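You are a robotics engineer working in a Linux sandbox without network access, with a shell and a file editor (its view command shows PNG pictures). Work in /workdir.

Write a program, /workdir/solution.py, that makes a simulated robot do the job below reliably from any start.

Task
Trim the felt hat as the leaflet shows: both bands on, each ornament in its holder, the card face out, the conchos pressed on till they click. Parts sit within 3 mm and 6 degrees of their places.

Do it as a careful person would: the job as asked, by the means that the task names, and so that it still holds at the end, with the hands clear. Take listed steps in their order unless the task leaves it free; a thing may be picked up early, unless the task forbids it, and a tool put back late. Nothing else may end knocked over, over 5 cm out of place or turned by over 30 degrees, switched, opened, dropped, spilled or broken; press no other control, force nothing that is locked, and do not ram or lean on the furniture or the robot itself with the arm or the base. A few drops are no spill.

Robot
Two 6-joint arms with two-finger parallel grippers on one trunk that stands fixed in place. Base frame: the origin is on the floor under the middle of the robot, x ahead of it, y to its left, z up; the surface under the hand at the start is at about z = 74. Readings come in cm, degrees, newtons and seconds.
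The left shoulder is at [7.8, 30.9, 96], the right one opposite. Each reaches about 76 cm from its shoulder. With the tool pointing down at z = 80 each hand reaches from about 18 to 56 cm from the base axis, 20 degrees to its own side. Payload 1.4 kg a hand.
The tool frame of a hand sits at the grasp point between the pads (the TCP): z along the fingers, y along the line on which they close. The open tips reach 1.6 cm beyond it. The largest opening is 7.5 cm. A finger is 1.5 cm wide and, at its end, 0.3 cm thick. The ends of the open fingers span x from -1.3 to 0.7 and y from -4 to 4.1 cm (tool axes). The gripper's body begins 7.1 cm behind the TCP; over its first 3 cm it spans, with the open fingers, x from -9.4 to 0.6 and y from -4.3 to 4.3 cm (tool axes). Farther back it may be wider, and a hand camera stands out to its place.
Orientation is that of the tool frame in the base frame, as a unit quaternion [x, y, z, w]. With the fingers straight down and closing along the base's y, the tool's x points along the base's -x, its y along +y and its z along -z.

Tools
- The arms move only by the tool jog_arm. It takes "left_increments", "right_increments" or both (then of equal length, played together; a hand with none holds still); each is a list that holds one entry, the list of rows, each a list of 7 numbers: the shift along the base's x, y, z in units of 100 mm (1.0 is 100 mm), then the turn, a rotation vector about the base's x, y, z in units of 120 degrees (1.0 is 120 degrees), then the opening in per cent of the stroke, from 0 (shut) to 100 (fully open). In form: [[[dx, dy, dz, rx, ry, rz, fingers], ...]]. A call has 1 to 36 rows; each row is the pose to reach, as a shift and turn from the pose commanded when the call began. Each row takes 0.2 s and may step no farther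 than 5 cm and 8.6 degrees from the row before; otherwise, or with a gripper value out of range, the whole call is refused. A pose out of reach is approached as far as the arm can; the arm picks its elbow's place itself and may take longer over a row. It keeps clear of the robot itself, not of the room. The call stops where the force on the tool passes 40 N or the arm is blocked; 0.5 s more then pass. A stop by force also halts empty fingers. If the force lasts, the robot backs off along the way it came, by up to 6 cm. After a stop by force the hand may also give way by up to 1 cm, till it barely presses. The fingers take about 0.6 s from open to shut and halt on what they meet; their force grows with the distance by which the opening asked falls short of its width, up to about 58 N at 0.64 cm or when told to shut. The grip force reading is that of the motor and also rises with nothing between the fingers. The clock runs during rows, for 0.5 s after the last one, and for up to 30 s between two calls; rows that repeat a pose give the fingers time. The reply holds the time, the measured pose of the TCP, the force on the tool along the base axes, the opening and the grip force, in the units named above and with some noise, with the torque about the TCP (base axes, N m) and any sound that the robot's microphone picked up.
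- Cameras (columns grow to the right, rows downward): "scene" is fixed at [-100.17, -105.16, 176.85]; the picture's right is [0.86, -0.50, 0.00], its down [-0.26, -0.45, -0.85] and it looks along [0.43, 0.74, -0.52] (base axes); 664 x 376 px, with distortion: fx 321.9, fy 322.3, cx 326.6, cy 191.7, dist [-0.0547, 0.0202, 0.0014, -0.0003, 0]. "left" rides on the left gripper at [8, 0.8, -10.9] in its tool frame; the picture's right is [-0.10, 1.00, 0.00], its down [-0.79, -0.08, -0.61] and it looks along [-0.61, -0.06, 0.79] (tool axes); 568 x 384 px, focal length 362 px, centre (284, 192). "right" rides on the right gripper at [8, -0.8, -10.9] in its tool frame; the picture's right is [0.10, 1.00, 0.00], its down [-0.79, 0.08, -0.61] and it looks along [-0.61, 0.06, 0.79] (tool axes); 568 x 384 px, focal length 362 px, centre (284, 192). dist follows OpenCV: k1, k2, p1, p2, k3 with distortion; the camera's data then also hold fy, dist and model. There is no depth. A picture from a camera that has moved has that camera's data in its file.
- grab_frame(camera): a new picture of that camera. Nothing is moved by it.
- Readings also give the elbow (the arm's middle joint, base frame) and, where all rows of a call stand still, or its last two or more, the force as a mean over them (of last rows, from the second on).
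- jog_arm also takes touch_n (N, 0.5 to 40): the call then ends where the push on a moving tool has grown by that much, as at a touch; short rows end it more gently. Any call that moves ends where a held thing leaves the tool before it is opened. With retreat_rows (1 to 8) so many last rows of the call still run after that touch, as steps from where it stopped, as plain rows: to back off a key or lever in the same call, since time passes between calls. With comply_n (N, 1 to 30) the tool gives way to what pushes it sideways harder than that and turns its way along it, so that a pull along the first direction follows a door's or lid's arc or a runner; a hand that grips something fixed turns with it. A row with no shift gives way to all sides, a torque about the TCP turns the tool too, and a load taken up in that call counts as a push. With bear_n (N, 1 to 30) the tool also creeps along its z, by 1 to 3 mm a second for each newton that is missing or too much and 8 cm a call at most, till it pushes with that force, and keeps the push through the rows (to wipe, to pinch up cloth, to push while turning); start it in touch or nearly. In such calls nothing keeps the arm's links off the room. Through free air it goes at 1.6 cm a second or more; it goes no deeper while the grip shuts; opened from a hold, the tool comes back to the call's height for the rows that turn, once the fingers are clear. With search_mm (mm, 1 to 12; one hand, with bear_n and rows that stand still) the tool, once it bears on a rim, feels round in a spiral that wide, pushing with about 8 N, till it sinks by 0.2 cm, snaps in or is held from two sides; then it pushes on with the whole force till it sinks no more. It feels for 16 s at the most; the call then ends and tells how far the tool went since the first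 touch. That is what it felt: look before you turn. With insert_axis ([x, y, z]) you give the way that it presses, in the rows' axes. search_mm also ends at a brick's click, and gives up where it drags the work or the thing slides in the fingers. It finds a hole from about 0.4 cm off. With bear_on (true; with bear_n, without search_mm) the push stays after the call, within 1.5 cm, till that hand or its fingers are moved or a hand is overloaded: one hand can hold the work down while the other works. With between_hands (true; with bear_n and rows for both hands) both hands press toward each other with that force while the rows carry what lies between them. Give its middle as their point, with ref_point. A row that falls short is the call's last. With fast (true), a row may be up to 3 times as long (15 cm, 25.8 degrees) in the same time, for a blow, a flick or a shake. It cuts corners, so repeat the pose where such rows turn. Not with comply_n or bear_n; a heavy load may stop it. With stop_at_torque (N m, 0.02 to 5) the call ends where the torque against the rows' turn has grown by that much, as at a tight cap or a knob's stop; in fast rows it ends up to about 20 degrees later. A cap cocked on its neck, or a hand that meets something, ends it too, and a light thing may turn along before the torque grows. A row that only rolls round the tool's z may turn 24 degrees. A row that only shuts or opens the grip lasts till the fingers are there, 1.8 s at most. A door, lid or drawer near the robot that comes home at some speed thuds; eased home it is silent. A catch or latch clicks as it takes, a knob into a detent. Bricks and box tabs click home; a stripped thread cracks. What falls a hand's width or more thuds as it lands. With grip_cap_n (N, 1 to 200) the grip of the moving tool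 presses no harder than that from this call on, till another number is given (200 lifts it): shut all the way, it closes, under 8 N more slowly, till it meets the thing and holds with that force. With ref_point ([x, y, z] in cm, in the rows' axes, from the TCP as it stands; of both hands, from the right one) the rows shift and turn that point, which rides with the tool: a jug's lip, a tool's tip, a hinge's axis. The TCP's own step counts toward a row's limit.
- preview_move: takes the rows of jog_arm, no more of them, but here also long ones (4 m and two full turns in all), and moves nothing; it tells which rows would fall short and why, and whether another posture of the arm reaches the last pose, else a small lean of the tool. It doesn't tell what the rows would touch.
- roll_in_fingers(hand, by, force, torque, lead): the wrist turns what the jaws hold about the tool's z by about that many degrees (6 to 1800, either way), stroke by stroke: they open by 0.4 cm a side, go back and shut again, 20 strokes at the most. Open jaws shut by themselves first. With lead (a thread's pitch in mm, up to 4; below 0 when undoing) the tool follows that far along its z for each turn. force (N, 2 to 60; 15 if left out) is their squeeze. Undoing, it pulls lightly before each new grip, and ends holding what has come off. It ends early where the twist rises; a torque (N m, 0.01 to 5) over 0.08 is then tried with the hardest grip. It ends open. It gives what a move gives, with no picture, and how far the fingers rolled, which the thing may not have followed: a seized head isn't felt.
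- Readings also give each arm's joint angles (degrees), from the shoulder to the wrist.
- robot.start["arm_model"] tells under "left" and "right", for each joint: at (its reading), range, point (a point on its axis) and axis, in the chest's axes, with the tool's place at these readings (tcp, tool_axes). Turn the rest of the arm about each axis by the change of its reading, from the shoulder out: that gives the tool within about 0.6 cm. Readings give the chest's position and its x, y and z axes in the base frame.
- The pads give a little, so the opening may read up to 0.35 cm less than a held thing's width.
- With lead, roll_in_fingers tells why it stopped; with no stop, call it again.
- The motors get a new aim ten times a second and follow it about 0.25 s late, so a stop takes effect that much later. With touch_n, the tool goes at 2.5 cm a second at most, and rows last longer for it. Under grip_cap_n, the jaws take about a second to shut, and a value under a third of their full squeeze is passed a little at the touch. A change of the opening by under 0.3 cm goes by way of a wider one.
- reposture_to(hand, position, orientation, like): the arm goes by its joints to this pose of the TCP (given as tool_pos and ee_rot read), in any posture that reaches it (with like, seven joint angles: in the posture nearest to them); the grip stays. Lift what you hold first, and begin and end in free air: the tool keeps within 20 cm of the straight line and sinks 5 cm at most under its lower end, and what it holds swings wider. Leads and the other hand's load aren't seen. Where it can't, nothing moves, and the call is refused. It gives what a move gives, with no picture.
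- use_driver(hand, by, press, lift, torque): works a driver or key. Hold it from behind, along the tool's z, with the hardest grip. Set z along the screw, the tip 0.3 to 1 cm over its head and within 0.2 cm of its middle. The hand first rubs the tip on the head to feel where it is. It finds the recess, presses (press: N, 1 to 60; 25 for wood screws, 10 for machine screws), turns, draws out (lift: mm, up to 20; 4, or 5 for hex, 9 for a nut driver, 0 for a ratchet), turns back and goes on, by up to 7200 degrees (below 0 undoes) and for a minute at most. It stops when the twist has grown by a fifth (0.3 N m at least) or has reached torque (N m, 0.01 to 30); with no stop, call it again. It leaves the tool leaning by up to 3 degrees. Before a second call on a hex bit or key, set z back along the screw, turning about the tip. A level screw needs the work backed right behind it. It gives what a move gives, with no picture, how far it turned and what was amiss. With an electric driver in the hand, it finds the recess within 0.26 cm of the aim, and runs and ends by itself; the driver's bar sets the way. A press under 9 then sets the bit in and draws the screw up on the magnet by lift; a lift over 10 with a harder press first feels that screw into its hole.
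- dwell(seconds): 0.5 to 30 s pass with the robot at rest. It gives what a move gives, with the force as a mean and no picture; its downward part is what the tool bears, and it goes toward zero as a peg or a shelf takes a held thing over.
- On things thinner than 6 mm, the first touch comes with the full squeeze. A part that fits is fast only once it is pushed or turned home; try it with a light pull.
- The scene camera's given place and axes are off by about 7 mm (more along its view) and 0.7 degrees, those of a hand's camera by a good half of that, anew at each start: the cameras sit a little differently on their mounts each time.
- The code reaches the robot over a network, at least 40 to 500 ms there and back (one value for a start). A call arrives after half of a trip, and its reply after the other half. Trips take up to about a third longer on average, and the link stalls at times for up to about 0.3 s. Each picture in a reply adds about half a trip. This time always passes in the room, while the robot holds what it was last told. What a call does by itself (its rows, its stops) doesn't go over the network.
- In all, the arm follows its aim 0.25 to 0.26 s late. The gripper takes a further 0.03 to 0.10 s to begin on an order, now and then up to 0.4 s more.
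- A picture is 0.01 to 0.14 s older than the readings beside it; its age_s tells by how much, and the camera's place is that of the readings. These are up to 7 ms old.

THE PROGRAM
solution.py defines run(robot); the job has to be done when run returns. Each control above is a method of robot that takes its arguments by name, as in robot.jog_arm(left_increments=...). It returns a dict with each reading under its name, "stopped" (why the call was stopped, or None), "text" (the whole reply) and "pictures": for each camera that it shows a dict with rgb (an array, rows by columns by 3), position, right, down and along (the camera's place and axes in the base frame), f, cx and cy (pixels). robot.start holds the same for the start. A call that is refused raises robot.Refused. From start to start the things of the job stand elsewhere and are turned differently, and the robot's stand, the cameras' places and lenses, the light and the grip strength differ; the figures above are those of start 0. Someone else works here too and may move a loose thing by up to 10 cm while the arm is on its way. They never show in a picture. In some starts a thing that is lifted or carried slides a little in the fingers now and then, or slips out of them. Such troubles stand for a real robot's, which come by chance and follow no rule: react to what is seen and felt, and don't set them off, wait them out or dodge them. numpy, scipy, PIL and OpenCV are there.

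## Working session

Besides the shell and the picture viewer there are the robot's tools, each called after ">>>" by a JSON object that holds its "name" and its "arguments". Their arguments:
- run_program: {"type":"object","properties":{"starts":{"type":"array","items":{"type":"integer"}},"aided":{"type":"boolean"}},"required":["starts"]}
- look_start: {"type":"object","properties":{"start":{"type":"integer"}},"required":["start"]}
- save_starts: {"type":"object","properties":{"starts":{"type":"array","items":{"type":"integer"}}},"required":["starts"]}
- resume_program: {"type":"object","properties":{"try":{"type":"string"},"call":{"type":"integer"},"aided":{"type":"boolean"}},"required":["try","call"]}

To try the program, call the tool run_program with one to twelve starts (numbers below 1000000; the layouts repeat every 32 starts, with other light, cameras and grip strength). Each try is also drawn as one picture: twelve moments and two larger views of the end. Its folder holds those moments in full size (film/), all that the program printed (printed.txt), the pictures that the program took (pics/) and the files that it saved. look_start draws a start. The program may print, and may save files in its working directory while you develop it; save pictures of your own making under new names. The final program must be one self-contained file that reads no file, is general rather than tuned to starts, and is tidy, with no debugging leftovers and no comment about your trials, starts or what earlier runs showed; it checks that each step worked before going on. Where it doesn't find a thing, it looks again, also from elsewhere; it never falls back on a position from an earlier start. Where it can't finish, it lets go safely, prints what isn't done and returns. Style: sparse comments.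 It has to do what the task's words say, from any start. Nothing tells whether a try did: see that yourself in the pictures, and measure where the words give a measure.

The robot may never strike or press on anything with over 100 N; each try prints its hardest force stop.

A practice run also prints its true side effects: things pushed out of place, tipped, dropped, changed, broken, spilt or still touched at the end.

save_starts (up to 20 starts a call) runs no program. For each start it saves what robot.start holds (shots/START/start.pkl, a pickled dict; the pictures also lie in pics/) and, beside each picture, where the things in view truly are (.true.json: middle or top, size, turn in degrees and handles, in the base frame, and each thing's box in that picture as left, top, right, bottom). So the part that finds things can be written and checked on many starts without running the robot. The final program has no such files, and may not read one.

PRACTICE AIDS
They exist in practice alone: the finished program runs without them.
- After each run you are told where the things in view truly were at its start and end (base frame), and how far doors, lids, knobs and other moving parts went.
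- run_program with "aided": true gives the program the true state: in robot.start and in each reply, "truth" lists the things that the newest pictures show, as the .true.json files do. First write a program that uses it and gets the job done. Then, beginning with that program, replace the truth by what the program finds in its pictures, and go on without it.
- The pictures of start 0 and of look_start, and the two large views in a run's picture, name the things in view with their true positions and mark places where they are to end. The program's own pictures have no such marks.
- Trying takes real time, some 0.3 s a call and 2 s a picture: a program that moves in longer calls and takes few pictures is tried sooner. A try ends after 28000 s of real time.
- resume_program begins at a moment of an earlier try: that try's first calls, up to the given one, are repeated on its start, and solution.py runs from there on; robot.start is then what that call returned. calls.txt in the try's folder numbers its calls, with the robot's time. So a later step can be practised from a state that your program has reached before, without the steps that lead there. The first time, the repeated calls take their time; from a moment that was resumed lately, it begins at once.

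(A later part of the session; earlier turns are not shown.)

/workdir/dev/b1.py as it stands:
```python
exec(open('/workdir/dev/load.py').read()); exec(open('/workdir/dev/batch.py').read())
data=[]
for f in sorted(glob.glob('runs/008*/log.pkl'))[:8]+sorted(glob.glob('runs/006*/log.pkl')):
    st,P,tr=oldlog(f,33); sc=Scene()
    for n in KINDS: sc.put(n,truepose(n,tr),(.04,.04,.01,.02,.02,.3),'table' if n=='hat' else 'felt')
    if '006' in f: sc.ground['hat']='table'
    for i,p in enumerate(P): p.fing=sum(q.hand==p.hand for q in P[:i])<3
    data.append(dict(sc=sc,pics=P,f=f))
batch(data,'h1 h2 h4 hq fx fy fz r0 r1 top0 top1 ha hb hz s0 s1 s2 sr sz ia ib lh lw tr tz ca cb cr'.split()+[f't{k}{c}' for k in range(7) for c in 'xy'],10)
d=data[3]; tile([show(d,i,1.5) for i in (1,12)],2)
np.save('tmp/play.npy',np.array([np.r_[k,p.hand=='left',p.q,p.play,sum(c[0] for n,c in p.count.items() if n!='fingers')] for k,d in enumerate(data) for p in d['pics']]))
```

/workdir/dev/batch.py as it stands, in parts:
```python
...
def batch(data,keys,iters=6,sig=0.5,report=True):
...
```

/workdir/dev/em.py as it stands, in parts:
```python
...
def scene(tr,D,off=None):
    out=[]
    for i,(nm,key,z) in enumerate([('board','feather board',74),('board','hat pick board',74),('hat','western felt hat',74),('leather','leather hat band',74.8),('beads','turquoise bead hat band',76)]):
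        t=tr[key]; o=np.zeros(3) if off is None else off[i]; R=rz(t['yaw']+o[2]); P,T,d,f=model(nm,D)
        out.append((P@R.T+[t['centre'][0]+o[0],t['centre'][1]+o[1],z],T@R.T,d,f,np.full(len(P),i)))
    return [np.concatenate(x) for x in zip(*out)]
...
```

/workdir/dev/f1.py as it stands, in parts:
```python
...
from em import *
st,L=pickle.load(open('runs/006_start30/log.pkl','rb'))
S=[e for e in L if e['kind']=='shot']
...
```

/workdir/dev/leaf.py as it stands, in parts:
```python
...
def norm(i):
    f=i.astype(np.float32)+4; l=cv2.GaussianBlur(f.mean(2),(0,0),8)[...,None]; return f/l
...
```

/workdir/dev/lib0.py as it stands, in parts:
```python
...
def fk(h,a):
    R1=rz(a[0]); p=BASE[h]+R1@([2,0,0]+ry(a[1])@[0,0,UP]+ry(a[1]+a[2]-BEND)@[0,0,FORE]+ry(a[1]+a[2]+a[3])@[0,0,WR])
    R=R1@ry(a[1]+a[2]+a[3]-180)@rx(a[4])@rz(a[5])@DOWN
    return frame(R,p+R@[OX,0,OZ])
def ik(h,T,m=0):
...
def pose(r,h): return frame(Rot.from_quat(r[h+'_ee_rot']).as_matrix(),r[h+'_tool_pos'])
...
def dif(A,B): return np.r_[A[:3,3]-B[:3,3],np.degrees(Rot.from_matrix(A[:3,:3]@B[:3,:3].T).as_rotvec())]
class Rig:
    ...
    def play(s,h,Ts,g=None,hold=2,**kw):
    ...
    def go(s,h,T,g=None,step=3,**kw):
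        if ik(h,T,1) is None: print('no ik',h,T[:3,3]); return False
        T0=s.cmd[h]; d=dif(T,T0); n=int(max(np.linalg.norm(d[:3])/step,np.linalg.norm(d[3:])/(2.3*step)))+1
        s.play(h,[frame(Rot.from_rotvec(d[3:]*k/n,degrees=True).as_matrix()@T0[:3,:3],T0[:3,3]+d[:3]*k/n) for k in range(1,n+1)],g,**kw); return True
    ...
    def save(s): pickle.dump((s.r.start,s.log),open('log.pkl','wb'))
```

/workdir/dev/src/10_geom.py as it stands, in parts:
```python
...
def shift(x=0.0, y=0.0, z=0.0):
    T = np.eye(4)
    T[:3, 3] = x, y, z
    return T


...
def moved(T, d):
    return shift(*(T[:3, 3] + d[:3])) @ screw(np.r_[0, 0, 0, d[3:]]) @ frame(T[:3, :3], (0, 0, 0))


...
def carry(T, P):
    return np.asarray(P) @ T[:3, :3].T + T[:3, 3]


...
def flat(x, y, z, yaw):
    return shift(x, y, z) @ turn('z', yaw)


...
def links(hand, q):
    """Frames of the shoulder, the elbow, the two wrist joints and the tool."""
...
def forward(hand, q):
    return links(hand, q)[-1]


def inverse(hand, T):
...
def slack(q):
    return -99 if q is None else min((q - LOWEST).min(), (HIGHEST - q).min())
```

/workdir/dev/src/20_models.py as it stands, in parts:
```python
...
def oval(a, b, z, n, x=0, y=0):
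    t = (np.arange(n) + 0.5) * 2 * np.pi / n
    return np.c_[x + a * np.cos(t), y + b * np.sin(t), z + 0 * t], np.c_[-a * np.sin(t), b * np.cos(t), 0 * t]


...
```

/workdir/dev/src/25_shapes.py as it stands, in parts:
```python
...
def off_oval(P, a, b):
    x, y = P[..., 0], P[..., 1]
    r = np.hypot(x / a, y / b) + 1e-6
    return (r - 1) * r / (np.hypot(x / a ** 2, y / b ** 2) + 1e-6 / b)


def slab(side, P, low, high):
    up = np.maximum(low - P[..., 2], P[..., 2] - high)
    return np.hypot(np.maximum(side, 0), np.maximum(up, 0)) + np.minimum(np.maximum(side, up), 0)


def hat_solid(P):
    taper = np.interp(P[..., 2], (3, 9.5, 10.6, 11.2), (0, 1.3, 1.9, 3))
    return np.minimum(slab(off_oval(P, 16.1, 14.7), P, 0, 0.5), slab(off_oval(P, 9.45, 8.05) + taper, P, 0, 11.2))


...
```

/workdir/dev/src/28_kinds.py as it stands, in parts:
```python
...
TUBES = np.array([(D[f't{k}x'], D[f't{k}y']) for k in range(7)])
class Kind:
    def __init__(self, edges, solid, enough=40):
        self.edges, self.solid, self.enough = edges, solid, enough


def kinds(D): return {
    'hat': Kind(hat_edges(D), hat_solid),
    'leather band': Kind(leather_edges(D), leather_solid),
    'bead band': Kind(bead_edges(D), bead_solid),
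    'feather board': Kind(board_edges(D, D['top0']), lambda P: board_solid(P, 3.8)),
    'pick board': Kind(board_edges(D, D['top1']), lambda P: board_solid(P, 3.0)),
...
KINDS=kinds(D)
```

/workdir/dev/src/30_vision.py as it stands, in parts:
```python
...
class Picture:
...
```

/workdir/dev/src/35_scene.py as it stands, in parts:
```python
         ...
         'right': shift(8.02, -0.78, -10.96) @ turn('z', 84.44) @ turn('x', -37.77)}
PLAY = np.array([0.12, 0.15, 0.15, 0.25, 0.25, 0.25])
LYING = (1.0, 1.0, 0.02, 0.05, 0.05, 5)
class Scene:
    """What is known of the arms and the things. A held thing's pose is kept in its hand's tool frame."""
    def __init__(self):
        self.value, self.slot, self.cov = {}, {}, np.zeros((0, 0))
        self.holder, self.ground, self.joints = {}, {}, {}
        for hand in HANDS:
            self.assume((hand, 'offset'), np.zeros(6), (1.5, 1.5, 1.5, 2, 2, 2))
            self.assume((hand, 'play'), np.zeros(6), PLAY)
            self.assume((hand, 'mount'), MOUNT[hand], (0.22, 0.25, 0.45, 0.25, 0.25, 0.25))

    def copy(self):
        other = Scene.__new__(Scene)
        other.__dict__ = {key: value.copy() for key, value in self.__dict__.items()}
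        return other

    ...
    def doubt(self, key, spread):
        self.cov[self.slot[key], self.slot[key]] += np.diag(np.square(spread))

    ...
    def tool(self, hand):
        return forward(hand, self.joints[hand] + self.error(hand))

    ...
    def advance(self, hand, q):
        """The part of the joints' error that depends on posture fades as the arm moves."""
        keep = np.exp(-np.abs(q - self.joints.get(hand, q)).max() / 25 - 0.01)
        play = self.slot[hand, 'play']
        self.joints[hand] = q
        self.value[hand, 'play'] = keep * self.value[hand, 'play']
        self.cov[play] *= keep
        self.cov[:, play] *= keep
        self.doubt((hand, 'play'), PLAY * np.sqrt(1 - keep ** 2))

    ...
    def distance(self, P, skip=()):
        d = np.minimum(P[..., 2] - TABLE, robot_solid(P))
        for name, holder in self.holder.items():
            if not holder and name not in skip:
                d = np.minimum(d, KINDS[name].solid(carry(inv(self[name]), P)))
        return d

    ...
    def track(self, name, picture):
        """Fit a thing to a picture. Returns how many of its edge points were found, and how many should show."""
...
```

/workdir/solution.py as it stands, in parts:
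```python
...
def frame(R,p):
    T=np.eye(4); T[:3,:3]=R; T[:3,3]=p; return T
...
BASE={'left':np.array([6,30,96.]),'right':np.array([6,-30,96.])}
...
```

```bash
cd /workdir; python - <<'EOF'
s=open('dev/src/28_kinds.py').read()
s=s.replace("TUBES =","D.update(h1=0.11,h2=0.12,h4=1.15,hq=0.05,fx=11.72,fy=14.25,fz=0.86,r0=10.56,r1=13.01,top0=3.82,top1=3.02,ha=15.97,hb=14.41,hz=0.46,s0=13.83,s1=12.92,s2=4.44,sr=0.56,sz=0.56,ia=9.52,ib=8.16,lh=2.87,lw=0.38,tr=0.35,tz=2.76,ca=9.97,cb=8.61,cr=0.33,t0x=-10.49,t0y=-2.84,t1x=-8.86,t1y=-5.66,t2x=-6.41,t2y=-7.77,t3x=-3.52,t3y=-9.06,t4x=6.18,t4y=-7.92,t5x=9.02,t5y=-5.47,t6x=10.66,t6y=-2.29)\nTUBES =")
open('dev/src/28_kinds.py','w').write(s)
s=open('dev/src/35_scene.py').read().replace("[0.12, 0.15, 0.15, 0.25, 0.25, 0.25]","[0.15, 0.18, 0.15, 0.25, 0.35, 0.25]").replace("/ 25 - 0.01","/ 25 - 0.03").replace("(1.5, 1.5, 1.5, 2, 2, 2)","(1.1, 1.4, 1.4, 1.8, 1.8, 2)")
open('dev/src/35_scene.py','w').write(s)
import pickle
st,L=pickle.load(open('runs/006_start30/log.pkl','rb'))
for e in L:
    if e['kind']=='move' and (e['r']['stopped'] or 'short' in e['r']['text']): print(e['r']['stopped'],'|',[l for l in e['r']['text'].splitlines() if not l.startswith(('left','right','chest','time'))])
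EOF
cat > dev/e5.py <<'EOF'
def run(robot):
    a=Rig(robot); rng=np.random.default_rng(1); LAG=np.array([.3,.9,.7,.5,.5,.6])
    try:
      for h,p,yaw in (('right',(30,-16,87),-75),('right',(36,-24,89),0),('left',(33,4,93),-100)):
        T=tool(p,yaw); a.go(h,tool((p[0],p[1],96),yaw)); a.go(h,T)
        for n in (1,4):
            q=ik(h,T); qu=ik(h,tool((p[0],p[1],p[2]+1.5),yaw)); s=np.sign(np.round(q-qu,1)); c=LAG*s; print(h,q-qu)
            for k in range(5):
                a.play(h,[fk(h,qu-c)]*2+[fk(h,qu+(q-qu)*(i+1)/n+c) for i in range(n)],hold=0)
                e=q-ik(h,pose(a.last,h)); print(n,k,e,dif(T,pose(a.last,h))[:3]); c=c+e*np.abs(s)*(1 if k<3 else 0)
            for k in range(1,5):
                T2=tool((p[0],p[1],p[2]-.3*k),yaw); q2=ik(h,T2); a.play(h,[fk(h,q2+c)],hold=0); print(' down',q2-ik(h,pose(a.last,h)),dif(T2,pose(a.last,h))[:3])
        a.go(h,tool((28,-36 if h=='right' else 36,100)))
    except Exception as e: print(e)
    a.save()
EOF
cat dev/lib0.py dev/e5.py > solution.py
```

```text
stopped in row 11 (right hand): the force on the tool changed by as much as was asked; the commanded pose now lies on the row's line, as far along as the tool got | ["stopped in row 11 (right hand): the force on the tool changed by as much as was asked; the commanded pose now lies on the row's line, as far along as the tool got"]
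```

>>> {"name": "run_program", "arguments": {"starts": [1], "aided": true}}

```text
start 1: the program ran to its end; ended at 91 s after 63 calls; force stops 0; side effects: none; picture: runs/010_start1/film.png
truly, at the start (base frame, cm): western felt hat middle [48.3, -8.0, 79.6], turned -88.0 degrees; leather hat band middle [39.1, 24.5, 76.2], turned -95.0 degrees; turquoise bead hat band middle [35.9, -41.9, 76.0], turned -85.0 degrees; barred pheasant feather middle [54.7, 26.1, 82.6], turned -95.0 degrees; teal feather middle [53.8, 14.6, 82.0], turned -95.0 degrees; dried button flower middle [54.2, 20.4, 80.3], turned -95.0 degrees; heart hat pick middle [52.0, -37.3, 78.5], turned -85.0 degrees; daisy hat pick middle [52.5, -43.1, 78.6], turned -85.0 degrees; small playing card middle [51.2, -31.7, 77.8], turned -85.0 degrees; silver concho middle [58.6, 21.1, 74.9], turned 80.0 degrees; hat pick board middle [40.3, -41.5, 75.5], turned -85.0 degrees; feather board middle [42.8, 24.5, 75.9], turned -95.0 degrees
truly, at the end (base frame, cm): western felt hat middle [48.3, -8.0, 79.6], turned -88.0 degrees; leather hat band middle [39.1, 24.5, 76.2], turned -95.0 degrees; turquoise bead hat band middle [35.9, -41.9, 76.0], turned -85.0 degrees; teal feather middle [53.8, 14.6, 82.0], turned -95.0 degrees; heart hat pick middle [52.0, -37.3, 78.5], turned -85.0 degrees; daisy hat pick middle [52.5, -43.1, 78.6], turned -85.0 degrees; small playing card middle [51.2, -31.7, 77.8], turned -85.0 degrees; silver concho middle [75.4, 17.1, 74.5], turned -26.0 degrees; hat pick board middle [40.3, -41.5, 75.5], turned -85.0 degrees; feather board middle [42.8, 24.5, 75.9], turned -95.0 degrees
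 -0.01 -0.35 -0.11] [ 0.05 -0.14  0.01]
 down [-0.09 -0.17  0.1  -0.01 -0.35 -0.12] [ 0.04 -0.14  0.01]
right [ 0.    0.92  2.3  -3.22  0.    0.  ]
1 0 [ 0.1   0.1  -0.36 -0.53 -0.13 -0.45] [0.4  0.12 0.03]
1 1 [ 0.14  0.23 -0.   -0.07 -0.21 -0.48] [ 0.    0.05 -0.12]
1 2 [ 0.12 -0.12  0.05 -0.02 -0.13 -0.35] [-0.01  0.05  0.04]
1 3 [ 0.16  0.06 -0.03  0.01 -0.23 -0.39] [ 0.    0.05 -0.02]
1 4 [ 0.06 -0.28  0.34 -0.15 -0.13 -0.17] [-0.09 -0.01  0.01]
 down [ 0.11 -0.29  0.41  0.39 -0.26 -0.22] [-0.35 -0.06  0.03]
 down [ 0.06 -0.1   0.21  0.37 -0.15 -0.18] [-0.26 -0.04  0.  ]
 down [ 0.12 -0.1   0.08  0.4  -0.17 -0.24] [-0.2   0.    0.05]
 down [ 0.06 -0.08  0.17  0.4  -0.15 -0.18] [-0.25 -0.04  0.01]
right [ 0.    0.92  2.3  -3.22  0.    0.  ]
4 0 [ 0.1  -0.03  0.09 -0.38 -0.17 -0.22] [ 0.11  0.04 -0.05]
4 1 [ 0.09  0.23 -0.3   0.33 -0.19 -0.21] [0.   0.01 0.01]
4 2 [ 0.07 -0.32  0.32 -0.21 -0.15 -0.3 ] [-0.05  0.01  0.03]
4 3 [ 0.13  0.44 -0.47  0.29 -0.19 -0.25] [ 0.08  0.05 -0.04]
4 4 [ 0.04  0.19 -0.09 -0.19 -0.13 -0.27] [ 0.11  0.02 -0.08]
 down [ 0.01  0.1  -0.04 -0.15 -0.13 -0.24] [ 0.08  0.   -0.05]
 down [ 0.04 -0.04 -0.01 -0.04 -0.13 -0.27] [0.03 0.01 0.02]
 down [ 0.03  0.09 -0.09 -0.09 -0.13 -0.26] [ 0.08  0.01 -0.02]
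 down [ 0.01  0.02  0.07 -0.18 -0.13 -0.24] [ 0.04 -0.01 -0.05]
left [ 0.    0.18  3.14 -3.32  0.    0.  ]
1 0 [-0.01 -0.15  0.1  -0.64  0.34 -0.5 ] [ 0.26 -0.12  0.04]
1 1 [ 0.04 -0.25 -0.05 -0.28  0.34 -0.54] [ 0.23 -0.04  0.18]
1 2 [ 0.04 -0.18 -0.18  0.01  0.34 -0.54] [0.19 0.01 0.2 ]
1 3 [ 0.04 -0.31  0.1  -0.03  0.34 -0.54] [0.12 0.09 0.17]
1 4 [ 0.03 -0.27 -0.2   0.47  0.34 -0.53] [0.07 0.14 0.29]
 down [ 0.08 -0.18  0.09  0.89  0.24 -0.59] [-0.13  0.38  0.13]
 down [-0.01 -0.09  0.26  0.74  0.35 -0.5 ] [-0.17  0.38  0.01]
 down [-0.   -0.1   0.38  0.63  0.35 -0.51] [-0.17  0.39 -0.04]
 down [ 0.07  0.01  0.36  0.65  0.35 -0.58] [-0.14  0.43 -0.1 ]
left [ 0.    0.18  3.14 -3.32  0.    0.  ]
4 0 [-0.04 -0.31  0.06 -0.21  0.34 -0.46] [ 0.14 -0.02  0.18]
4 1 [ 0.02 -0.32  0.27 -0.18  0.23 -0.53] [0.08 0.07 0.1 ]
4 2 [ 0.06 -0.31  0.21 -0.24  0.34 -0.41] [0.15 0.07 0.12]
4 3 [ 0.02 -0.21 -0.6   0.47  0.34 -0.36] [0.17 0.   0.41]
4 4 [ 0.12 -0.2  -0.3   0.38  0.23 -0.46] [0.13 0.1  0.27]
 down [ 0.05 -0.2  -0.26  0.34  0.34 -0.39] [0.12 0.09 0.26]
 down [-0.01 -0.1  -0.14  0.24  0.34 -0.34] [0.08 0.08 0.15]
 down [ 0.07 -0.13  0.01  0.23  0.23 -0.5 ] [0.06 0.14 0.1 ]
 down [ 0.03  0.04 -0.13  0.31  0.35 -0.37] [0.07 0.13 0.06]
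```

```bash
cd /workdir/dev/src; cat > 40_motion.py <<'EOF'

# ---------------------------------------------------------------- motion

STROKE = 7.5
DRAG = np.array([0.3, 0.9, 0.7, 0.55, 0.55, 0.6])
FINGER = np.array([(0.5, 0.15, 1.4, 0.2), (-0.5, 0.15, 1.3, 0.2), (0.5, 0.2, 0.4, 0.25), (-1.1, 0.2, 0.4, 0.25),
                   (0.5, 0.3, -0.8, 0.3), (-0.7, 0.3, -0.8, 0.3), (-1.9, 0.3, -0.8, 0.3),
                   (0.3, 0.55, -2.5, 0.5), (-1.6, 0.5, -2.5, 0.5), (-3.4, 0.45, -2.5, 0.45),
                   (0, 1.1, -4.4, 0.8), (-2.8, 1, -4.4, 0.8), (-5.6, 0.9, -4.3, 0.7),
                   (-0.3, 1.5, -6, 1.1), (-4.4, 1.5, -6, 1.1), (-8.5, 1.5, -6, 1.1)])
PALM = np.array([(x, y, -8.6, 1.5) for x in (-8, -4.4, -0.9) for y in (-2.9, 0, 2.9)]
                + [(-4.4, 0, -12, 3.2), (-4.4, 0, -16.6, 3.5), (3.5, 0, -12.5, 2), (8.6, 0, -11.8, 2.7)])


class Failed(Exception):
    pass


class Arm:
    def __init__(self, robot, scene, hand):
        self.robot, self.scene, self.hand = robot, scene, hand
        self.read(robot.start)
        self.sent, self.asked = self.reading, self.opening
        self.drag = np.array([DRAG, DRAG])
        self.picture = self.develop(robot.start)

    def read(self, reply):
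        self.reply = reply
        self.reading = frame(Rotation.from_quat(reply[self.hand + '_ee_rot']).as_matrix(), reply[self.hand + '_tool_pos'])
        self.opening = reply[self.hand + '_grip_width']
        self.q = inverse(self.hand, self.reading)
        self.scene.advance(self.hand, self.q)

    def develop(self, reply):
        return Picture(self.hand, reply['pictures'][self.hand], self.q, self.opening)

    def look(self, *names):
        """Take a picture and fit the things in it. Returns (found, expected) edge points by name."""
        self.picture = self.develop(self.robot.grab_frame(camera=self.hand))
        rest = [name for name, holder in self.scene.holder.items() if name not in names and not holder]
        return {name: self.scene.track(name, self.picture) for name in (*names, *rest)}

    @property
    def tool(self):
        self.scene.joints[self.hand] = self.q
        return self.scene.tool(self.hand)

    @property
    def load(self):
        return next((name for name, holder in self.scene.holder.items() if holder == self.hand), None)

    def joints_for(self, T):
        q = inverse(self.hand, T)
        return None if q is None else q - self.scene.error(self.hand)

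    def play(self, joints, opening=None, **options):
        """Run through joint targets, one a row. Returns why the robot stopped early, or None."""
        self.asked = self.asked if opening is None else opening
        poses, last = [], self.sent
        for T in (forward(self.hand, q) for q in joints):
            d = gap(T, last)
            n = int(max(np.linalg.norm(d[:3]) / 4.5, np.linalg.norm(d[3:]) / 8)) + 1
            poses += [moved(last, d * k / n) for k in range(1, n + 1)]
            last = T
        for k in range(0, len(poses), 36):
            rows = [[*map(float, gap(T, self.sent) / (10, 10, 10, 120, 120, 120)),
                     float(np.clip(100 * self.asked / STROKE, 0, 100))] for T in poses[k:k + 36]]
            self.read(self.robot.jog_arm(**{self.hand + '_increments': [rows]}, **options))
            self.sent = poses[k:k + 36][-1]
            if self.reply['stopped'] or 'short' in self.reply['text']:
                self.sent = self.reading
                return self.reply['stopped'] or 'a row fell short'
        return None

    def lead(self, change):
        """How far each joint's command must run ahead to overcome its friction."""
        return np.where(change > 0, self.drag[0], -self.drag[1]) * np.clip(np.abs(change) / 0.1, 0, 1)

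    def follow(self, path, opening=None, pace=1.0, **options):
        joints, last = [], self.q
        for q in path:
            speed = max(np.linalg.norm(gap(forward(self.hand, q), forward(self.hand, last))[:3]) / 2.2, np.abs(q - last).max() / 6)
            n = int(speed / pace) + 1
            joints += [last + (q - last) * k / n + self.lead(q - last) for k in range(1, n + 1)]
            last = q
        return self.play(joints + joints[-1:], opening, **options)

    def straight(self, start, goal):
        d = gap(goal, start)
        n = int(max(np.linalg.norm(d[:3]), np.linalg.norm(d[3:]) / 4)) + 1
        path = [self.joints_for(moved(start, d * k / n)) for k in range(1, n + 1)]
        return path if min(map(slack, path)) > 0.5 else None

    def slide(self, goal, opening=None, pace=0.6, **options):
        path = self.straight(self.tool, goal)
        if path is None:
            raise Failed('a place is out of reach')
        return self.follow(path, opening, pace, **options)

    def set_fingers(self, opening, **options):
        return self.play([self.q] * 4, opening, **options)

    def nudge(self, goal, point=(0, 0, 0)):
        """One small step that brings a point of the tool to its goal; returns what is left of the way."""
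        at = shift(*point)
        error = self.scene.error(self.hand)
        now = forward(self.hand, self.q + error) @ at
        J = np.array([gap(forward(self.hand, self.q + error + 0.01 * e) @ at, now) / 0.01 for e in np.eye(6)]).T
        weight = np.array([1, 1, 0.6, 0.08, 0.08, 0.08])
        J, want, free = J * weight[:, None], gap(goal @ at, now) * weight, np.ones(6)
        for _ in range(3):
            change = np.linalg.solve((J * free).T @ (J * free) + 3e-4 * np.eye(6), (J * free).T @ want)
            free *= np.abs(change) > (0.05, 0.15, 0.12, 0.15, 0.35, 0.35)
        change *= free
        before, command = self.q, self.q + change + self.lead(change)
        self.play([command])
        lag, went = (command - self.q) * np.sign(change), (self.q - before) * np.sign(change)
        for k in np.flatnonzero(change):
            way = int(change[k] < 0)
            learnt = 0.3 * self.drag[way, k] + 0.7 * lag[k] if went[k] > 0.06 else self.drag[way, k] + 0.15
            self.drag[way, k] = np.clip(learnt, 0.2 * DRAG[k], 2 * DRAG[k])
        return gap(goal @ at, self.tool @ at)[:3]

    def settle(self, goal, point=(0, 0, 0), tolerance=0.1, tries=6):
        for _ in range(tries):
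            left = gap(goal @ shift(*point), self.tool @ shift(*point))
            if np.linalg.norm(left * (1, 1, 0.6, 0.06, 0.06, 0.06)) < tolerance:
                break
            self.nudge(goal, point)

    def clearance(self, joints, opening, cargo=None, skip=()):
        """The least distance between the arm, with what it carries, and the room, for each posture."""
        finger = FINGER + (0, opening / 2, 0, 0)
        balls = np.vstack([finger, finger * (1, -1, 1, 1), PALM] + ([] if cargo is None else [cargo]))
        points = []
        for q in joints:
            _, elbow, wrist, _, tool = links(self.hand, q + self.scene.error(self.hand))
            points.append(np.r_[carry(tool, balls[:, :3]), np.linspace(wrist[:3, 3], elbow[:3, 3], 6)])
        return (self.scene.distance(np.array(points), skip) - np.r_[balls[:, 3], [4] * 6]).min(1)

    def cargo(self):
        if self.load:
            balls = KINDS[self.load].balls
            return np.c_[carry(self.scene.value[self.load], balls[:, :3]), balls[:, 3]]

    def route(self, goal, opening):
        """A short path through free air, by up to two raised stops."""
        start, end = self.q, self.joints_for(goal)
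        if slack(end) < 0.5:
            raise Failed('a place is out of reach')
        cargo, rng = self.cargo(), np.random.default_rng(0)
        room = self.clearance([start, end], opening, cargo)
        ends = np.array([self.tool[:3, 3], goal[:3, 3]])
        best, cheapest = None, np.inf
        for attempt in range(400):
            stops = [self.joints_for(shift(*(BASE[self.hand] - T[:3, 3]) * (1, 1, 0) * rng.uniform(0, 0.4) * (rng.random() < 0.6)
                                           + rng.normal(0, 1, 3) * attempt / 60 + (0, 0, rng.uniform(0, 14))) @ T)
                     for T in (self.tool, goal) if attempt and rng.random() < 0.8]
            if min(map(slack, stops), default=9) < 3:
                continue
            corners = np.array([start, *stops, end])
            lengths = np.abs(np.diff(corners, axis=0) * (1, 1, 1, 0.6, 0.6, 0.3)).max(1)
            if lengths.sum() < cheapest:
                path = np.vstack([np.linspace(a, b, int(n / 1.5) + 3)[1:] for a, b, n in zip(corners, corners[1:], lengths)])
                places = np.array([forward(self.hand, q + self.scene.error(self.hand))[:3, 3] for q in path])
                wanted = np.minimum(2.2, (room + 0.25 * np.linalg.norm(places[:, None] - ends, axis=2)).min(1) - 0.3)
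                if (self.clearance(path, opening, cargo) > wanted).all():
                    best, cheapest = corners[1:], lengths.sum()
            if best is not None and (attempt == 0 or attempt > 60):
                return best
        raise Failed('there is no free way')

    def travel(self, goal, opening=None):
        corners = self.route(goal, max(self.opening, opening or 0))
        return self.follow([q for q in corners for _ in range(2)][:-1], opening, 0.7 if self.load else 1.0)

EOF
python - <<'EOF'
s=open('28_kinds.py').read()
s=s.replace("""    def __init__(self, edges, solid, enough=40):
        self.edges, self.solid, self.enough = edges, solid, enough
""","""    def __init__(self, edges, solid, balls=None, enough=40):
        self.edges, self.solid, self.balls, self.enough = edges, solid, balls, enough


def balls(P, radius):
    return np.c_[P, np.full(len(P), radius)]
""")
s=s.replace("leather_solid),","leather_solid, balls(np.r_[oval(9.7, 8.35, 0.2, 24)[0], np.c_[TUBES * 1.03, [0.2] * 7]], 0.2)),").replace("bead_solid),","bead_solid, balls(oval(10, 8.6, 0, 24)[0], 0.4)),")
open('28_kinds.py','w').write(s)
s=open('25_shapes.py').read()
s=s.replace("slab(off_oval(P, 16.1, 14.7), P, 0, 0.5)","slab(off_oval(P, 16.1, 14.7), P, 0, 0.45 + 1.4 * np.minimum(np.abs(P[..., 1]) / 14.4, 1) ** 4)")
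open('25_shapes.py','w').write(s)
EOF
cat > ../harness.py <<'EOF'

# ======== dev harness (not part of the final program)
import pickle, traceback, zlib, base64, time
np.set_printoptions(precision=2,suppress=True,linewidth=200)
TRUE={'hat':'western felt hat','leather band':'leather hat band','bead band':'turquoise bead hat band','feather board':'feather board','pick board':'hat pick board','leaflet':'hat trimming leaflet',
 'pheasant feather':'barred pheasant feather','teal feather':'teal feather','red feather':'red feather','flower':'dried button flower','star pick':'star hat pick','heart pick':'heart hat pick','daisy pick':'daisy hat pick','card':'small playing card'}
class Spy:
    def __init__(s,robot):
        s.r=robot; s.start=robot.start; s.Refused=robot.Refused; s.log=[]; s.truth={}; s.n=0; s.scene=None; s.note(robot.start); s.t=0
    def note(s,r):
        for t in r.get('truth',[]): s.truth[t['name'] if 'concho' not in t['name'] else ('concho',len([1 for u in r['truth'][:r['truth'].index(t)] if 'concho' in u['name']]))]=t
    def __getattr__(s,name):
        def call(**kw):
            r=getattr(s.r,name)(**kw); s.n+=1; s.note(r); s.t=r.get('time',s.t)
            s.log.append(dict(n=s.n,name=name,kw=kw,r={k:v for k,v in r.items() if k!='pictures'}))
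            if r.get('stopped') or 'sound' in r.get('text','') or 'short' in r.get('text',''): say('CALL',[l[:150] for l in r['text'].splitlines() if not l.startswith(('left','right','chest','time','truth'))])
            return r
        return call
SPY=[None]; SHOTS=[]; MARKS={}
def say(*a): print('[%d %ds]'%(SPY[0].n,SPY[0].t),*a,flush=True)
_look=Arm.look
def look(self,*names):
    out=_look(self,*names); p=self.picture
    SHOTS.append(dict(n=SPY[0].n,hand=self.hand,q=p.q,opening=p.opening,scene={k:v for k,v in self.scene.copy().__dict__.items() if k!='cov'},counts=out,truth=SPY[0].log[-1]['r'].get('truth')))
    return out
Arm.look=look
def tru(n):
    t=SPY[0].truth.get(TRUE.get(n,n)); return t and (t['centre'],t['yaw'],t['tilt'],t['foot_top_z'])
def truepose(n):
    t=SPY[0].truth[TRUE[n]]; T=flat(*t['centre'][:2],{'leather band':t['centre'][2]-1.4,'bead band':t['centre'][2]}.get(n,74),t['yaw'])
    return T@shift(y=0.45) if n=='leather band' else T
def dev_main(robot,body):
    SPY[0]=Spy(robot)
    try: body(SPY[0])
    except Exception: print(traceback.format_exc()[-900:])
    finally: pickle.dump(dict(log=SPY[0].log,shots=SHOTS,marks=MARKS,truth0=robot.start.get('truth')),open('log.pkl','wb'))
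EOF
cat > ../e6.py <<'EOF'
def setup(robot):
    sc=Scene(); A={h:Arm(robot,sc,h) for h in HANDS}
    for h in HANDS: sc.track('fingers',A[h].picture)
    for n in ('feather board','pick board','leather band','bead band','hat'): sc.put(n,truepose(n),(.05,.05,.02,.03,.03,.4),'table' if n=='hat' else 'felt')
    for h,b,r in (('left','feather board','leather band'),('right','pick board','bead band')):
        c=sc[r][:3,3]
        for dx,dy,z,yaw in ((-1,0,99,0),(2,4,94,-55),(2,-4,94,55)):
            A[h].travel(aim((c[0]+dx,c[1]+dy,z),yaw)); say(h,{k:v for k,v in A[h].look(b,r,'fingers').items() if v[1]})
    return sc,A
def rel(n):
    return gap(inv(truepose('hat'))@truepose(n),np.eye(4))[[0,1,2,5]],tru(n)[2]
def body(robot):
    sc,A=setup(robot); L,R=A['left'],A['right']
    R.travel(aim((24,-42,100)))
    for a,n,end,dz,seat,pitch in ((L,'leather band',-9.71,2.87,.5,10),(R,'bead band',9.97,0.5,3.8,10)):
        G=shift(end,0,dz+0.25)@aim((0,0,0),90,pitch)
        a.travel(shift(z=5)@sc[n]@G,3); a.look(n); a.slide(shift(z=2.2)@sc[n]@G,2.2); a.look(n); a.settle(shift(z=2)@sc[n]@G)
        a.slide(sc[n]@G); a.settle(sc[n]@G); a.look(); say('pre',gap(a.tool,sc[n]@G))
        a.set_fingers(0,grip_cap_n=30); a.set_fingers(0); say('grip',a.opening,a.reply[a.hand+'_gripper_force']); a.look(); say(tru(n))
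        sc.put(n,inv(a.tool)@sc[n],(.3,.3,.3,3,3,3),holder=a.hand)
        a.slide(shift(z=4)@a.tool); say(a.look(n)[n],tru(n),gap(sc[n],truepose(n)))
        goal=lambda z: sc['hat']@shift(z=z)@inv(sc.value[n])
        a.travel(goal(13.5)); say({k:v for k,v in a.look('hat',n).items() if v[1]},rel(n))
        for z in (12.5,9,7,6,5,4.2,3.5):
            if z<seat+1.5: break
            a.slide(goal(z)); a.settle(goal(z),sc.value[n][:3,3],tries=2); sc.doubt(n,(.03,.03,.03,.3,.3,.3)); sc.doubt('hat',(.05,.05,0,0,0,.1)); c=a.look('hat',n)
            say(z,c['hat'],c[n],rel(n),gap(inv(sc['hat'])@sc[n],np.eye(4)),tru('hat')[:2],a.reply[a.hand+'_wrist_force'])
        a.set_fingers(1.3); sc.put(n,sc['hat']@shift(z=seat),(.2,.2,.3,1,1,2),'hat'); a.look(); say('rel',rel(n),tru('hat')[:2])
        a.slide(shift(z=9)@a.tool); say(a.look('hat',n)[n],rel(n),gap(inv(sc['hat'])@sc[n],np.eye(4)),tru('hat')[:2])
        h=sc['hat'][:3,3]; a.travel(aim((h[0]-8,h[1]+(8 if a is L else -8),92),-45 if a is L else 45),0); a.look('hat',n)
        a.travel(aim((24,42 if a is L else -42,100)))
def run(robot): dev_main(robot,body)
EOF
cd /workdir; cat dev/src/[0-9]*.py dev/harness.py dev/e6.py > solution.py; python -c "exec(open('solution.py').read())"
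```

```text
(no output)
```

>>> {"name": "run_program", "arguments": {"starts": [7,10], "aided": true}}

```text
start 7: the program ran to its end; ended at 128 s after 108 calls; force stops 0; side effects: none; picture: runs/011_start7/film.png
truly, at the start (base frame, cm): western felt hat middle [38.0, -7.4, 79.6], turned -90.0 degrees; leather hat band middle [28.8, 22.6, 76.2], turned -90.0 degrees; turquoise bead hat band middle [28.7, -40.0, 76.0], turned -94.0 degrees; barred pheasant feather middle [44.1, 25.8, 82.6], turned -90.0 degrees; teal feather middle [44.4, 14.2, 82.0], turned -90.0 degrees; red feather middle [44.2, 31.6, 81.4], turned -90.0 degrees; dried button flower middle [44.2, 20.0, 80.3], turned -90.0 degrees; star hat pick middle [44.4, -49.6, 78.7], turned -94.0 degrees; heart hat pick middle [45.3, -38.1, 78.5], turned -94.0 degrees; daisy hat pick middle [44.8, -43.8, 78.6], turned -94.0 degrees; small playing card middle [45.4, -32.4, 77.8], turned -94.0 degrees; silver concho middle [35.9, 44.2, 74.5], turned 46.0 degrees; silver concho middle [25.9, 39.5, 74.5], turned 126.0 degrees; hat pick board middle [33.2, -40.3, 75.5], turned -94.0 degrees; feather board middle [32.5, 23.0, 75.9], turned -90.0 degrees
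truly, at the end (base frame, cm): western felt hat middle [38.2, -7.6, 79.6], turned -91.0 degrees; leather hat band middle [37.7, -7.7, 75.9], turned -96.0 degrees; turquoise bead hat band middle [38.2, -7.7, 77.7], turned -92.0 degrees; barred pheasant feather middle [44.1, 25.8, 82.6], turned -90.0 degrees; teal feather middle [44.4, 14.2, 82.0], turned -90.0 degrees; red feather middle [44.2, 31.6, 81.4], turned -90.0 degrees; star hat pick middle [44.5, -49.6, 78.7], turned -94.0 degrees; daisy hat pick middle [44.9, -43.8, 78.6], turned -94.0 degrees; small playing card middle [45.4, -32.4, 77.8], turned -94.0 degrees; hat pick board middle [33.2, -40.3, 75.5], turned -94.0 degrees; feather board middle [32.5, 23.0, 75.9], turned -90.0 degrees
0.27,  0.05, 13.9 ,  4.  ]), 6)
[33 48s] 12.5 (21, 27) (0, 43) (array([ 0.26,  0.65, 13.3 ,  5.  ]), 6) [ 0.11 -0.11 12.59  0.12 -0.14 -0.21] ([38.0, -7.4, 79.6], -90.0) [-0.3, -0.2, 0.9]
[37 51s] 9 (17, 22) (0, 48) (array([0.16, 0.55, 9.7 , 5.  ]), 6) [ 0.07 -0.11  8.97  0.03  0.05 -0.01] ([38.0, -7.4, 79.6], -90.0) [-5.7, 4.9, -0.9]
[41 54s] 7 (18, 19) (0, 41) (array([-0.04,  0.75,  7.7 ,  5.  ]), 6) [-0.12 -0.    6.91 -0.08  0.09  0.06] ([38.0, -7.4, 79.6], -90.0) [-2.4, -0.2, -0.4]
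[45 57s] 6 (16, 18) (16, 32) (array([-0.03,  0.65,  6.8 ,  4.  ]), 6) [ 0.08  0.24  6.32 -2.21 -1.71  2.03] ([38.0, -7.4, 79.6], -90.0) [-0.6, -0.5, -0.2]
[49 60s] 5 (18, 18) (0, 30) (array([-0.12,  0.35,  5.4 ,  2.  ]), 4) [-0.09 -0.02  4.9  -0.05  0.15  0.04] ([38.0, -7.4, 79.6], -90.0) [-2.6, 4.9, -1.3]
[53 63s] 4.2 (18, 18) (0, 31) (array([-0.32,  0.35,  5.  ,  2.  ]), 3) [-0.29 -0.01  4.44  0.06  0.57  0.11] ([38.0, -7.4, 79.6], -90.0) [-0.9, 3.0, 4.0]
[57 66s] 3.5 (17, 17) (0, 31) (array([-0.32,  0.35,  4.9 ,  2.  ]), 4) [-0.31  0.    4.36  0.09  0.63  0.13] ([38.0, -7.4, 79.6], -90.0) [-2.7, 5.0, 7.7]
[59 68s] rel (array([-0.4 ,  0.05,  4.2 ,  0.  ]), 6) ([38.0, -7.8, 79.6], -90.0)
[61 71s] (0, 12) (array([ 0.05, -0.05,  0.5 , -5.  ]), 0) [-0.   -0.05  0.5   0.    0.    0.  ] ([38.2, -7.3, 79.6], -91.0)
[79 91s] pre [-0.11  0.2   0.6   0.28  0.12 -0.38]
[81 94s] grip 0.68 32.9
[82 94s] ([29.5, -40.0, 76.0], -98.0, 0, [75.6, 76.4])
[84 96s] (18, 40) ([29.4, -40.0, 79.8], -98.0, 0, [79.3, 80.2]) [-0.18 -0.    0.2   0.35  0.19  4.5 ]
[86 104s] {'hat': (35, 37), 'bead band': (0, 46), 'pick board': (21, 25), 'leather band': (0, 18)} (array([ 0.5 ,  0.21, 12.6 , -5.  ]), 1)
[90 107s] 12.5 (36, 39) (0, 50) (array([ 0.2,  0. , 12.1, -4. ]), 1) [ 0.2  -0.03 12.35 -0.2  -0.4  -0.04] ([38.2, -7.3, 79.6], -91.0) [-2.0, -0.7, -1.1]
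[94 110s] 9 (35, 37) (16, 22) (array([ 0.2, -0.1,  8.4, -4. ]), 1) [ 0.21 -0.08  8.64 -0.33 -0.15 -0.95] ([38.2, -7.3, 79.6], -91.0) [1.7, 0.8, -2.9]
[97 113s] 7 (34, 37) (0, 22) (array([ 0.1,  0.1,  6.8, -3. ]), 1) [ 0.13  0.02  6.84 -0.   -0.21  0.12] ([38.2, -7.3, 79.6], -91.0) [2.3, 1.1, -2.1]
[101 116s] 6 (36, 37) (0, 22) (array([ 0.3 ,  0.11,  6.  , -4.  ]), 1) [ 0.27  0.14  6.07  0.2  -0.67 -0.04] ([38.2, -7.3, 79.6], -91.0) [-1.5, -1.4, 5.3]
[103 117s] rel (array([ 0.4 , -0.09,  5.9 , -2.  ]), 2) ([38.2, -7.1, 79.6], -91.0)
[105 121s] (11, 20) (array([ 0.1,  0. ,  3.7, -1. ]), 0) [ 0.11 -0.05  3.79 -0.04  0.01 -0.05] ([38.2, -7.6, 79.6], -91.0)

start 10: the program ran to its end; ended at 147 s after 110 calls; force stops 0; side effects: none; picture: runs/011_start10/film.png
truly, at the start (base frame, cm): western felt hat middle [37.5, -9.0, 79.6], turned -90.0 degrees; leather hat band middle [26.7, 21.7, 76.2], turned -92.0 degrees; turquoise bead hat band middle [28.5, -42.1, 76.0], turned -81.0 degrees; barred pheasant feather middle [42.1, 24.4, 82.6], turned -92.0 degrees; teal feather middle [42.0, 12.8, 82.0], turned -92.0 degrees; red feather middle [42.3, 30.2, 81.4], turned -92.0 degrees; dried button flower middle [42.0, 18.6, 80.3], turned -92.0 degrees; star hat pick middle [46.1, -47.9, 78.7], turned -81.0 degrees; heart hat pick middle [44.2, -36.5, 78.5], turned -81.0 degrees; daisy hat pick middle [45.2, -42.2, 78.6], turned -81.0 degrees; small playing card middle [43.1, -31.0, 77.8], turned -81.0 degrees; silver concho middle [30.4, 42.7, 74.5], turned 129.0 degrees; silver concho middle [50.9, 22.1, 74.5], turned 83.0 degrees; hat pick board middle [32.9, -41.4, 75.5], turned -81.0 degrees; feather board middle [30.4, 22.0, 75.9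], turned -92.0 degrees
truly, at the end (base frame, cm): western felt hat middle [37.8, -8.8, 79.6], turned -91.0 degrees; leather hat band middle [37.3, -8.8, 75.9], turned -95.0 degrees; turquoise bead hat band middle [37.7, -8.8, 77.7], turned -90.0 degrees; barred pheasant feather middle [42.1, 24.4, 82.6], turned -92.0 degrees; teal feather middle [42.0, 12.8, 82.0], turned -92.0 degrees; red feather middle [42.3, 30.2, 81.4], turned -92.0 degrees; star hat pick middle [46.1, -47.9, 78.7], turned -81.0 degrees; small playing card middle [43.2, -31.0, 77.8], turned -81.0 degrees; hat pick board middle [32.9, -41.4, 75.5], turned -81.0 degrees; feather board middle [30.4, 22.0, 75.9], turned -92.0 degrees
.15, 14.4 ,  1.  ]), 6)
[37 57s] 12.5 (19, 24) (0, 48) (array([-0.21,  0.15, 13.6 ,  1.  ]), 7) [-0.25  0.04 12.44  0.22  0.25  0.04] ([37.5, -9.0, 79.6], -90.0) [1.1, -1.0, 1.4]
[41 61s] 9 (17, 21) (0, 48) (array([-0.01,  0.35, 10.4 ,  1.  ]), 7) [-0.07  0.22  9.16  0.33  0.14  0.06] ([37.5, -9.0, 79.6], -90.0) [-3.6, 3.6, -2.6]
[45 65s] 7 (13, 17) (0, 42) (array([-0.21,  0.15,  8.2 ,  1.  ]), 7) [-0.05  0.01  7.01  0.12  0.27  0.09] ([37.5, -9.0, 79.6], -90.0) [-4.6, 4.8, -1.3]
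[48 68s] 6 (9, 17) (14, 28) (array([-0.21,  0.05,  7.  ,  1.  ]), 7) [-0.08  0.02  5.88  0.2   0.43  0.23] ([37.5, -9.0, 79.6], -90.0) [-2.0, 1.7, -1.6]
[52 72s] 5 (9, 17) (0, 28) (array([-0.61, -0.35,  5.8 ,  1.  ]), 6) [-0.39 -0.3   4.57 -0.24  0.79  0.04] ([37.5, -9.0, 79.6], -90.0) [2.0, -2.5, -0.1]
[56 75s] 4.2 (10, 17) (0, 28) (array([-0.51, -0.15,  5.2 ,  1.  ]), 6) [-0.27 -0.05  3.94 -0.04  0.78  0.15] ([37.5, -9.0, 79.6], -90.0) [-4.0, 3.8, -0.3]
[60 79s] 3.5 (0, 17) (0, 28) (array([-0.4 ,  0.05,  4.9 ,  0.  ]), 7) [-0.26  0.22  3.67  0.29  0.26  0.12] ([37.5, -9.0, 79.6], -90.0) [-1.1, 0.8, 2.9]
[62 80s] rel (array([-0.4 ,  0.05,  4.5 ,  0.  ]), 9) ([37.6, -9.4, 79.6], -90.0)
[64 84s] (0, 14) (array([ 0.04,  0.05,  0.5 , -4.  ]), 0) [-0.13 -0.12  0.5  -0.    0.    0.01] ([37.8, -8.7, 79.6], -91.0)
[80 106s] pre [-0.33  0.11  0.49  0.08  0.99 -0.14]
[82 109s] grip 0.71 42.5
[83 109s] ([28.6, -42.1, 76.0], -81.0, 0, [75.6, 76.4])
[85 111s] (24, 38) ([28.4, -41.9, 79.8], -82.0, 1, [79.3, 80.4]) [-0.17 -0.03  0.32 -0.2   0.99  0.3 ]
[87 119s] {'hat': (33, 38), 'bead band': (20, 38), 'pick board': (12, 22), 'leather band': (0, 13)} (array([-0.08, -0.9 , 12.3 ,  1.  ]), 0)
[91 123s] 12.5 (32, 36) (22, 40) (array([-0.1, -0.2, 12.2,  1. ]), 1) [ 0.02 -0.12 12.54  0.1   0.09 -0.02] ([37.8, -8.7, 79.6], -91.0) [-3.8, -0.8, -2.0]
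[95 127s] 9 (30, 31) (11, 24) (array([-0.1, -0. ,  8.8,  1. ]), 1) [-0.07  0.    9.1  -0.26  0.11 -0.56] ([37.8, -8.7, 79.6], -91.0) [0.2, -0.4, -3.5]
[99 131s] 7 (31, 32) (12, 16) (array([ 0.11, -0.3 ,  6.5 ,  1.  ]), 1) [ 0.21 -0.33  6.85 -0.73 -0.15 -0.36] ([37.8, -8.7, 79.6], -91.0) [-2.4, -0.7, -2.2]
[103 134s] 6 (27, 31) (8, 14) (array([ 0.3 , -0.19,  5.9 ,  1.  ]), 1) [ 0.47 -0.33  6.06 -0.51 -0.86 -0.07] ([37.8, -8.7, 79.6], -91.0) [-8.1, -5.0, 6.5]
[105 136s] rel (array([0.4 , 0.01, 5.8 , 0.  ]), 1) ([37.8, -8.4, 79.6], -91.0)
[107 140s] (0, 20) (array([ 0. , -0.1,  3.7,  1. ]), 0) [ 0.04  0.48  4.38 -0.91 -0.71  1.42] ([37.8, -8.8, 79.6], -91.0)
```

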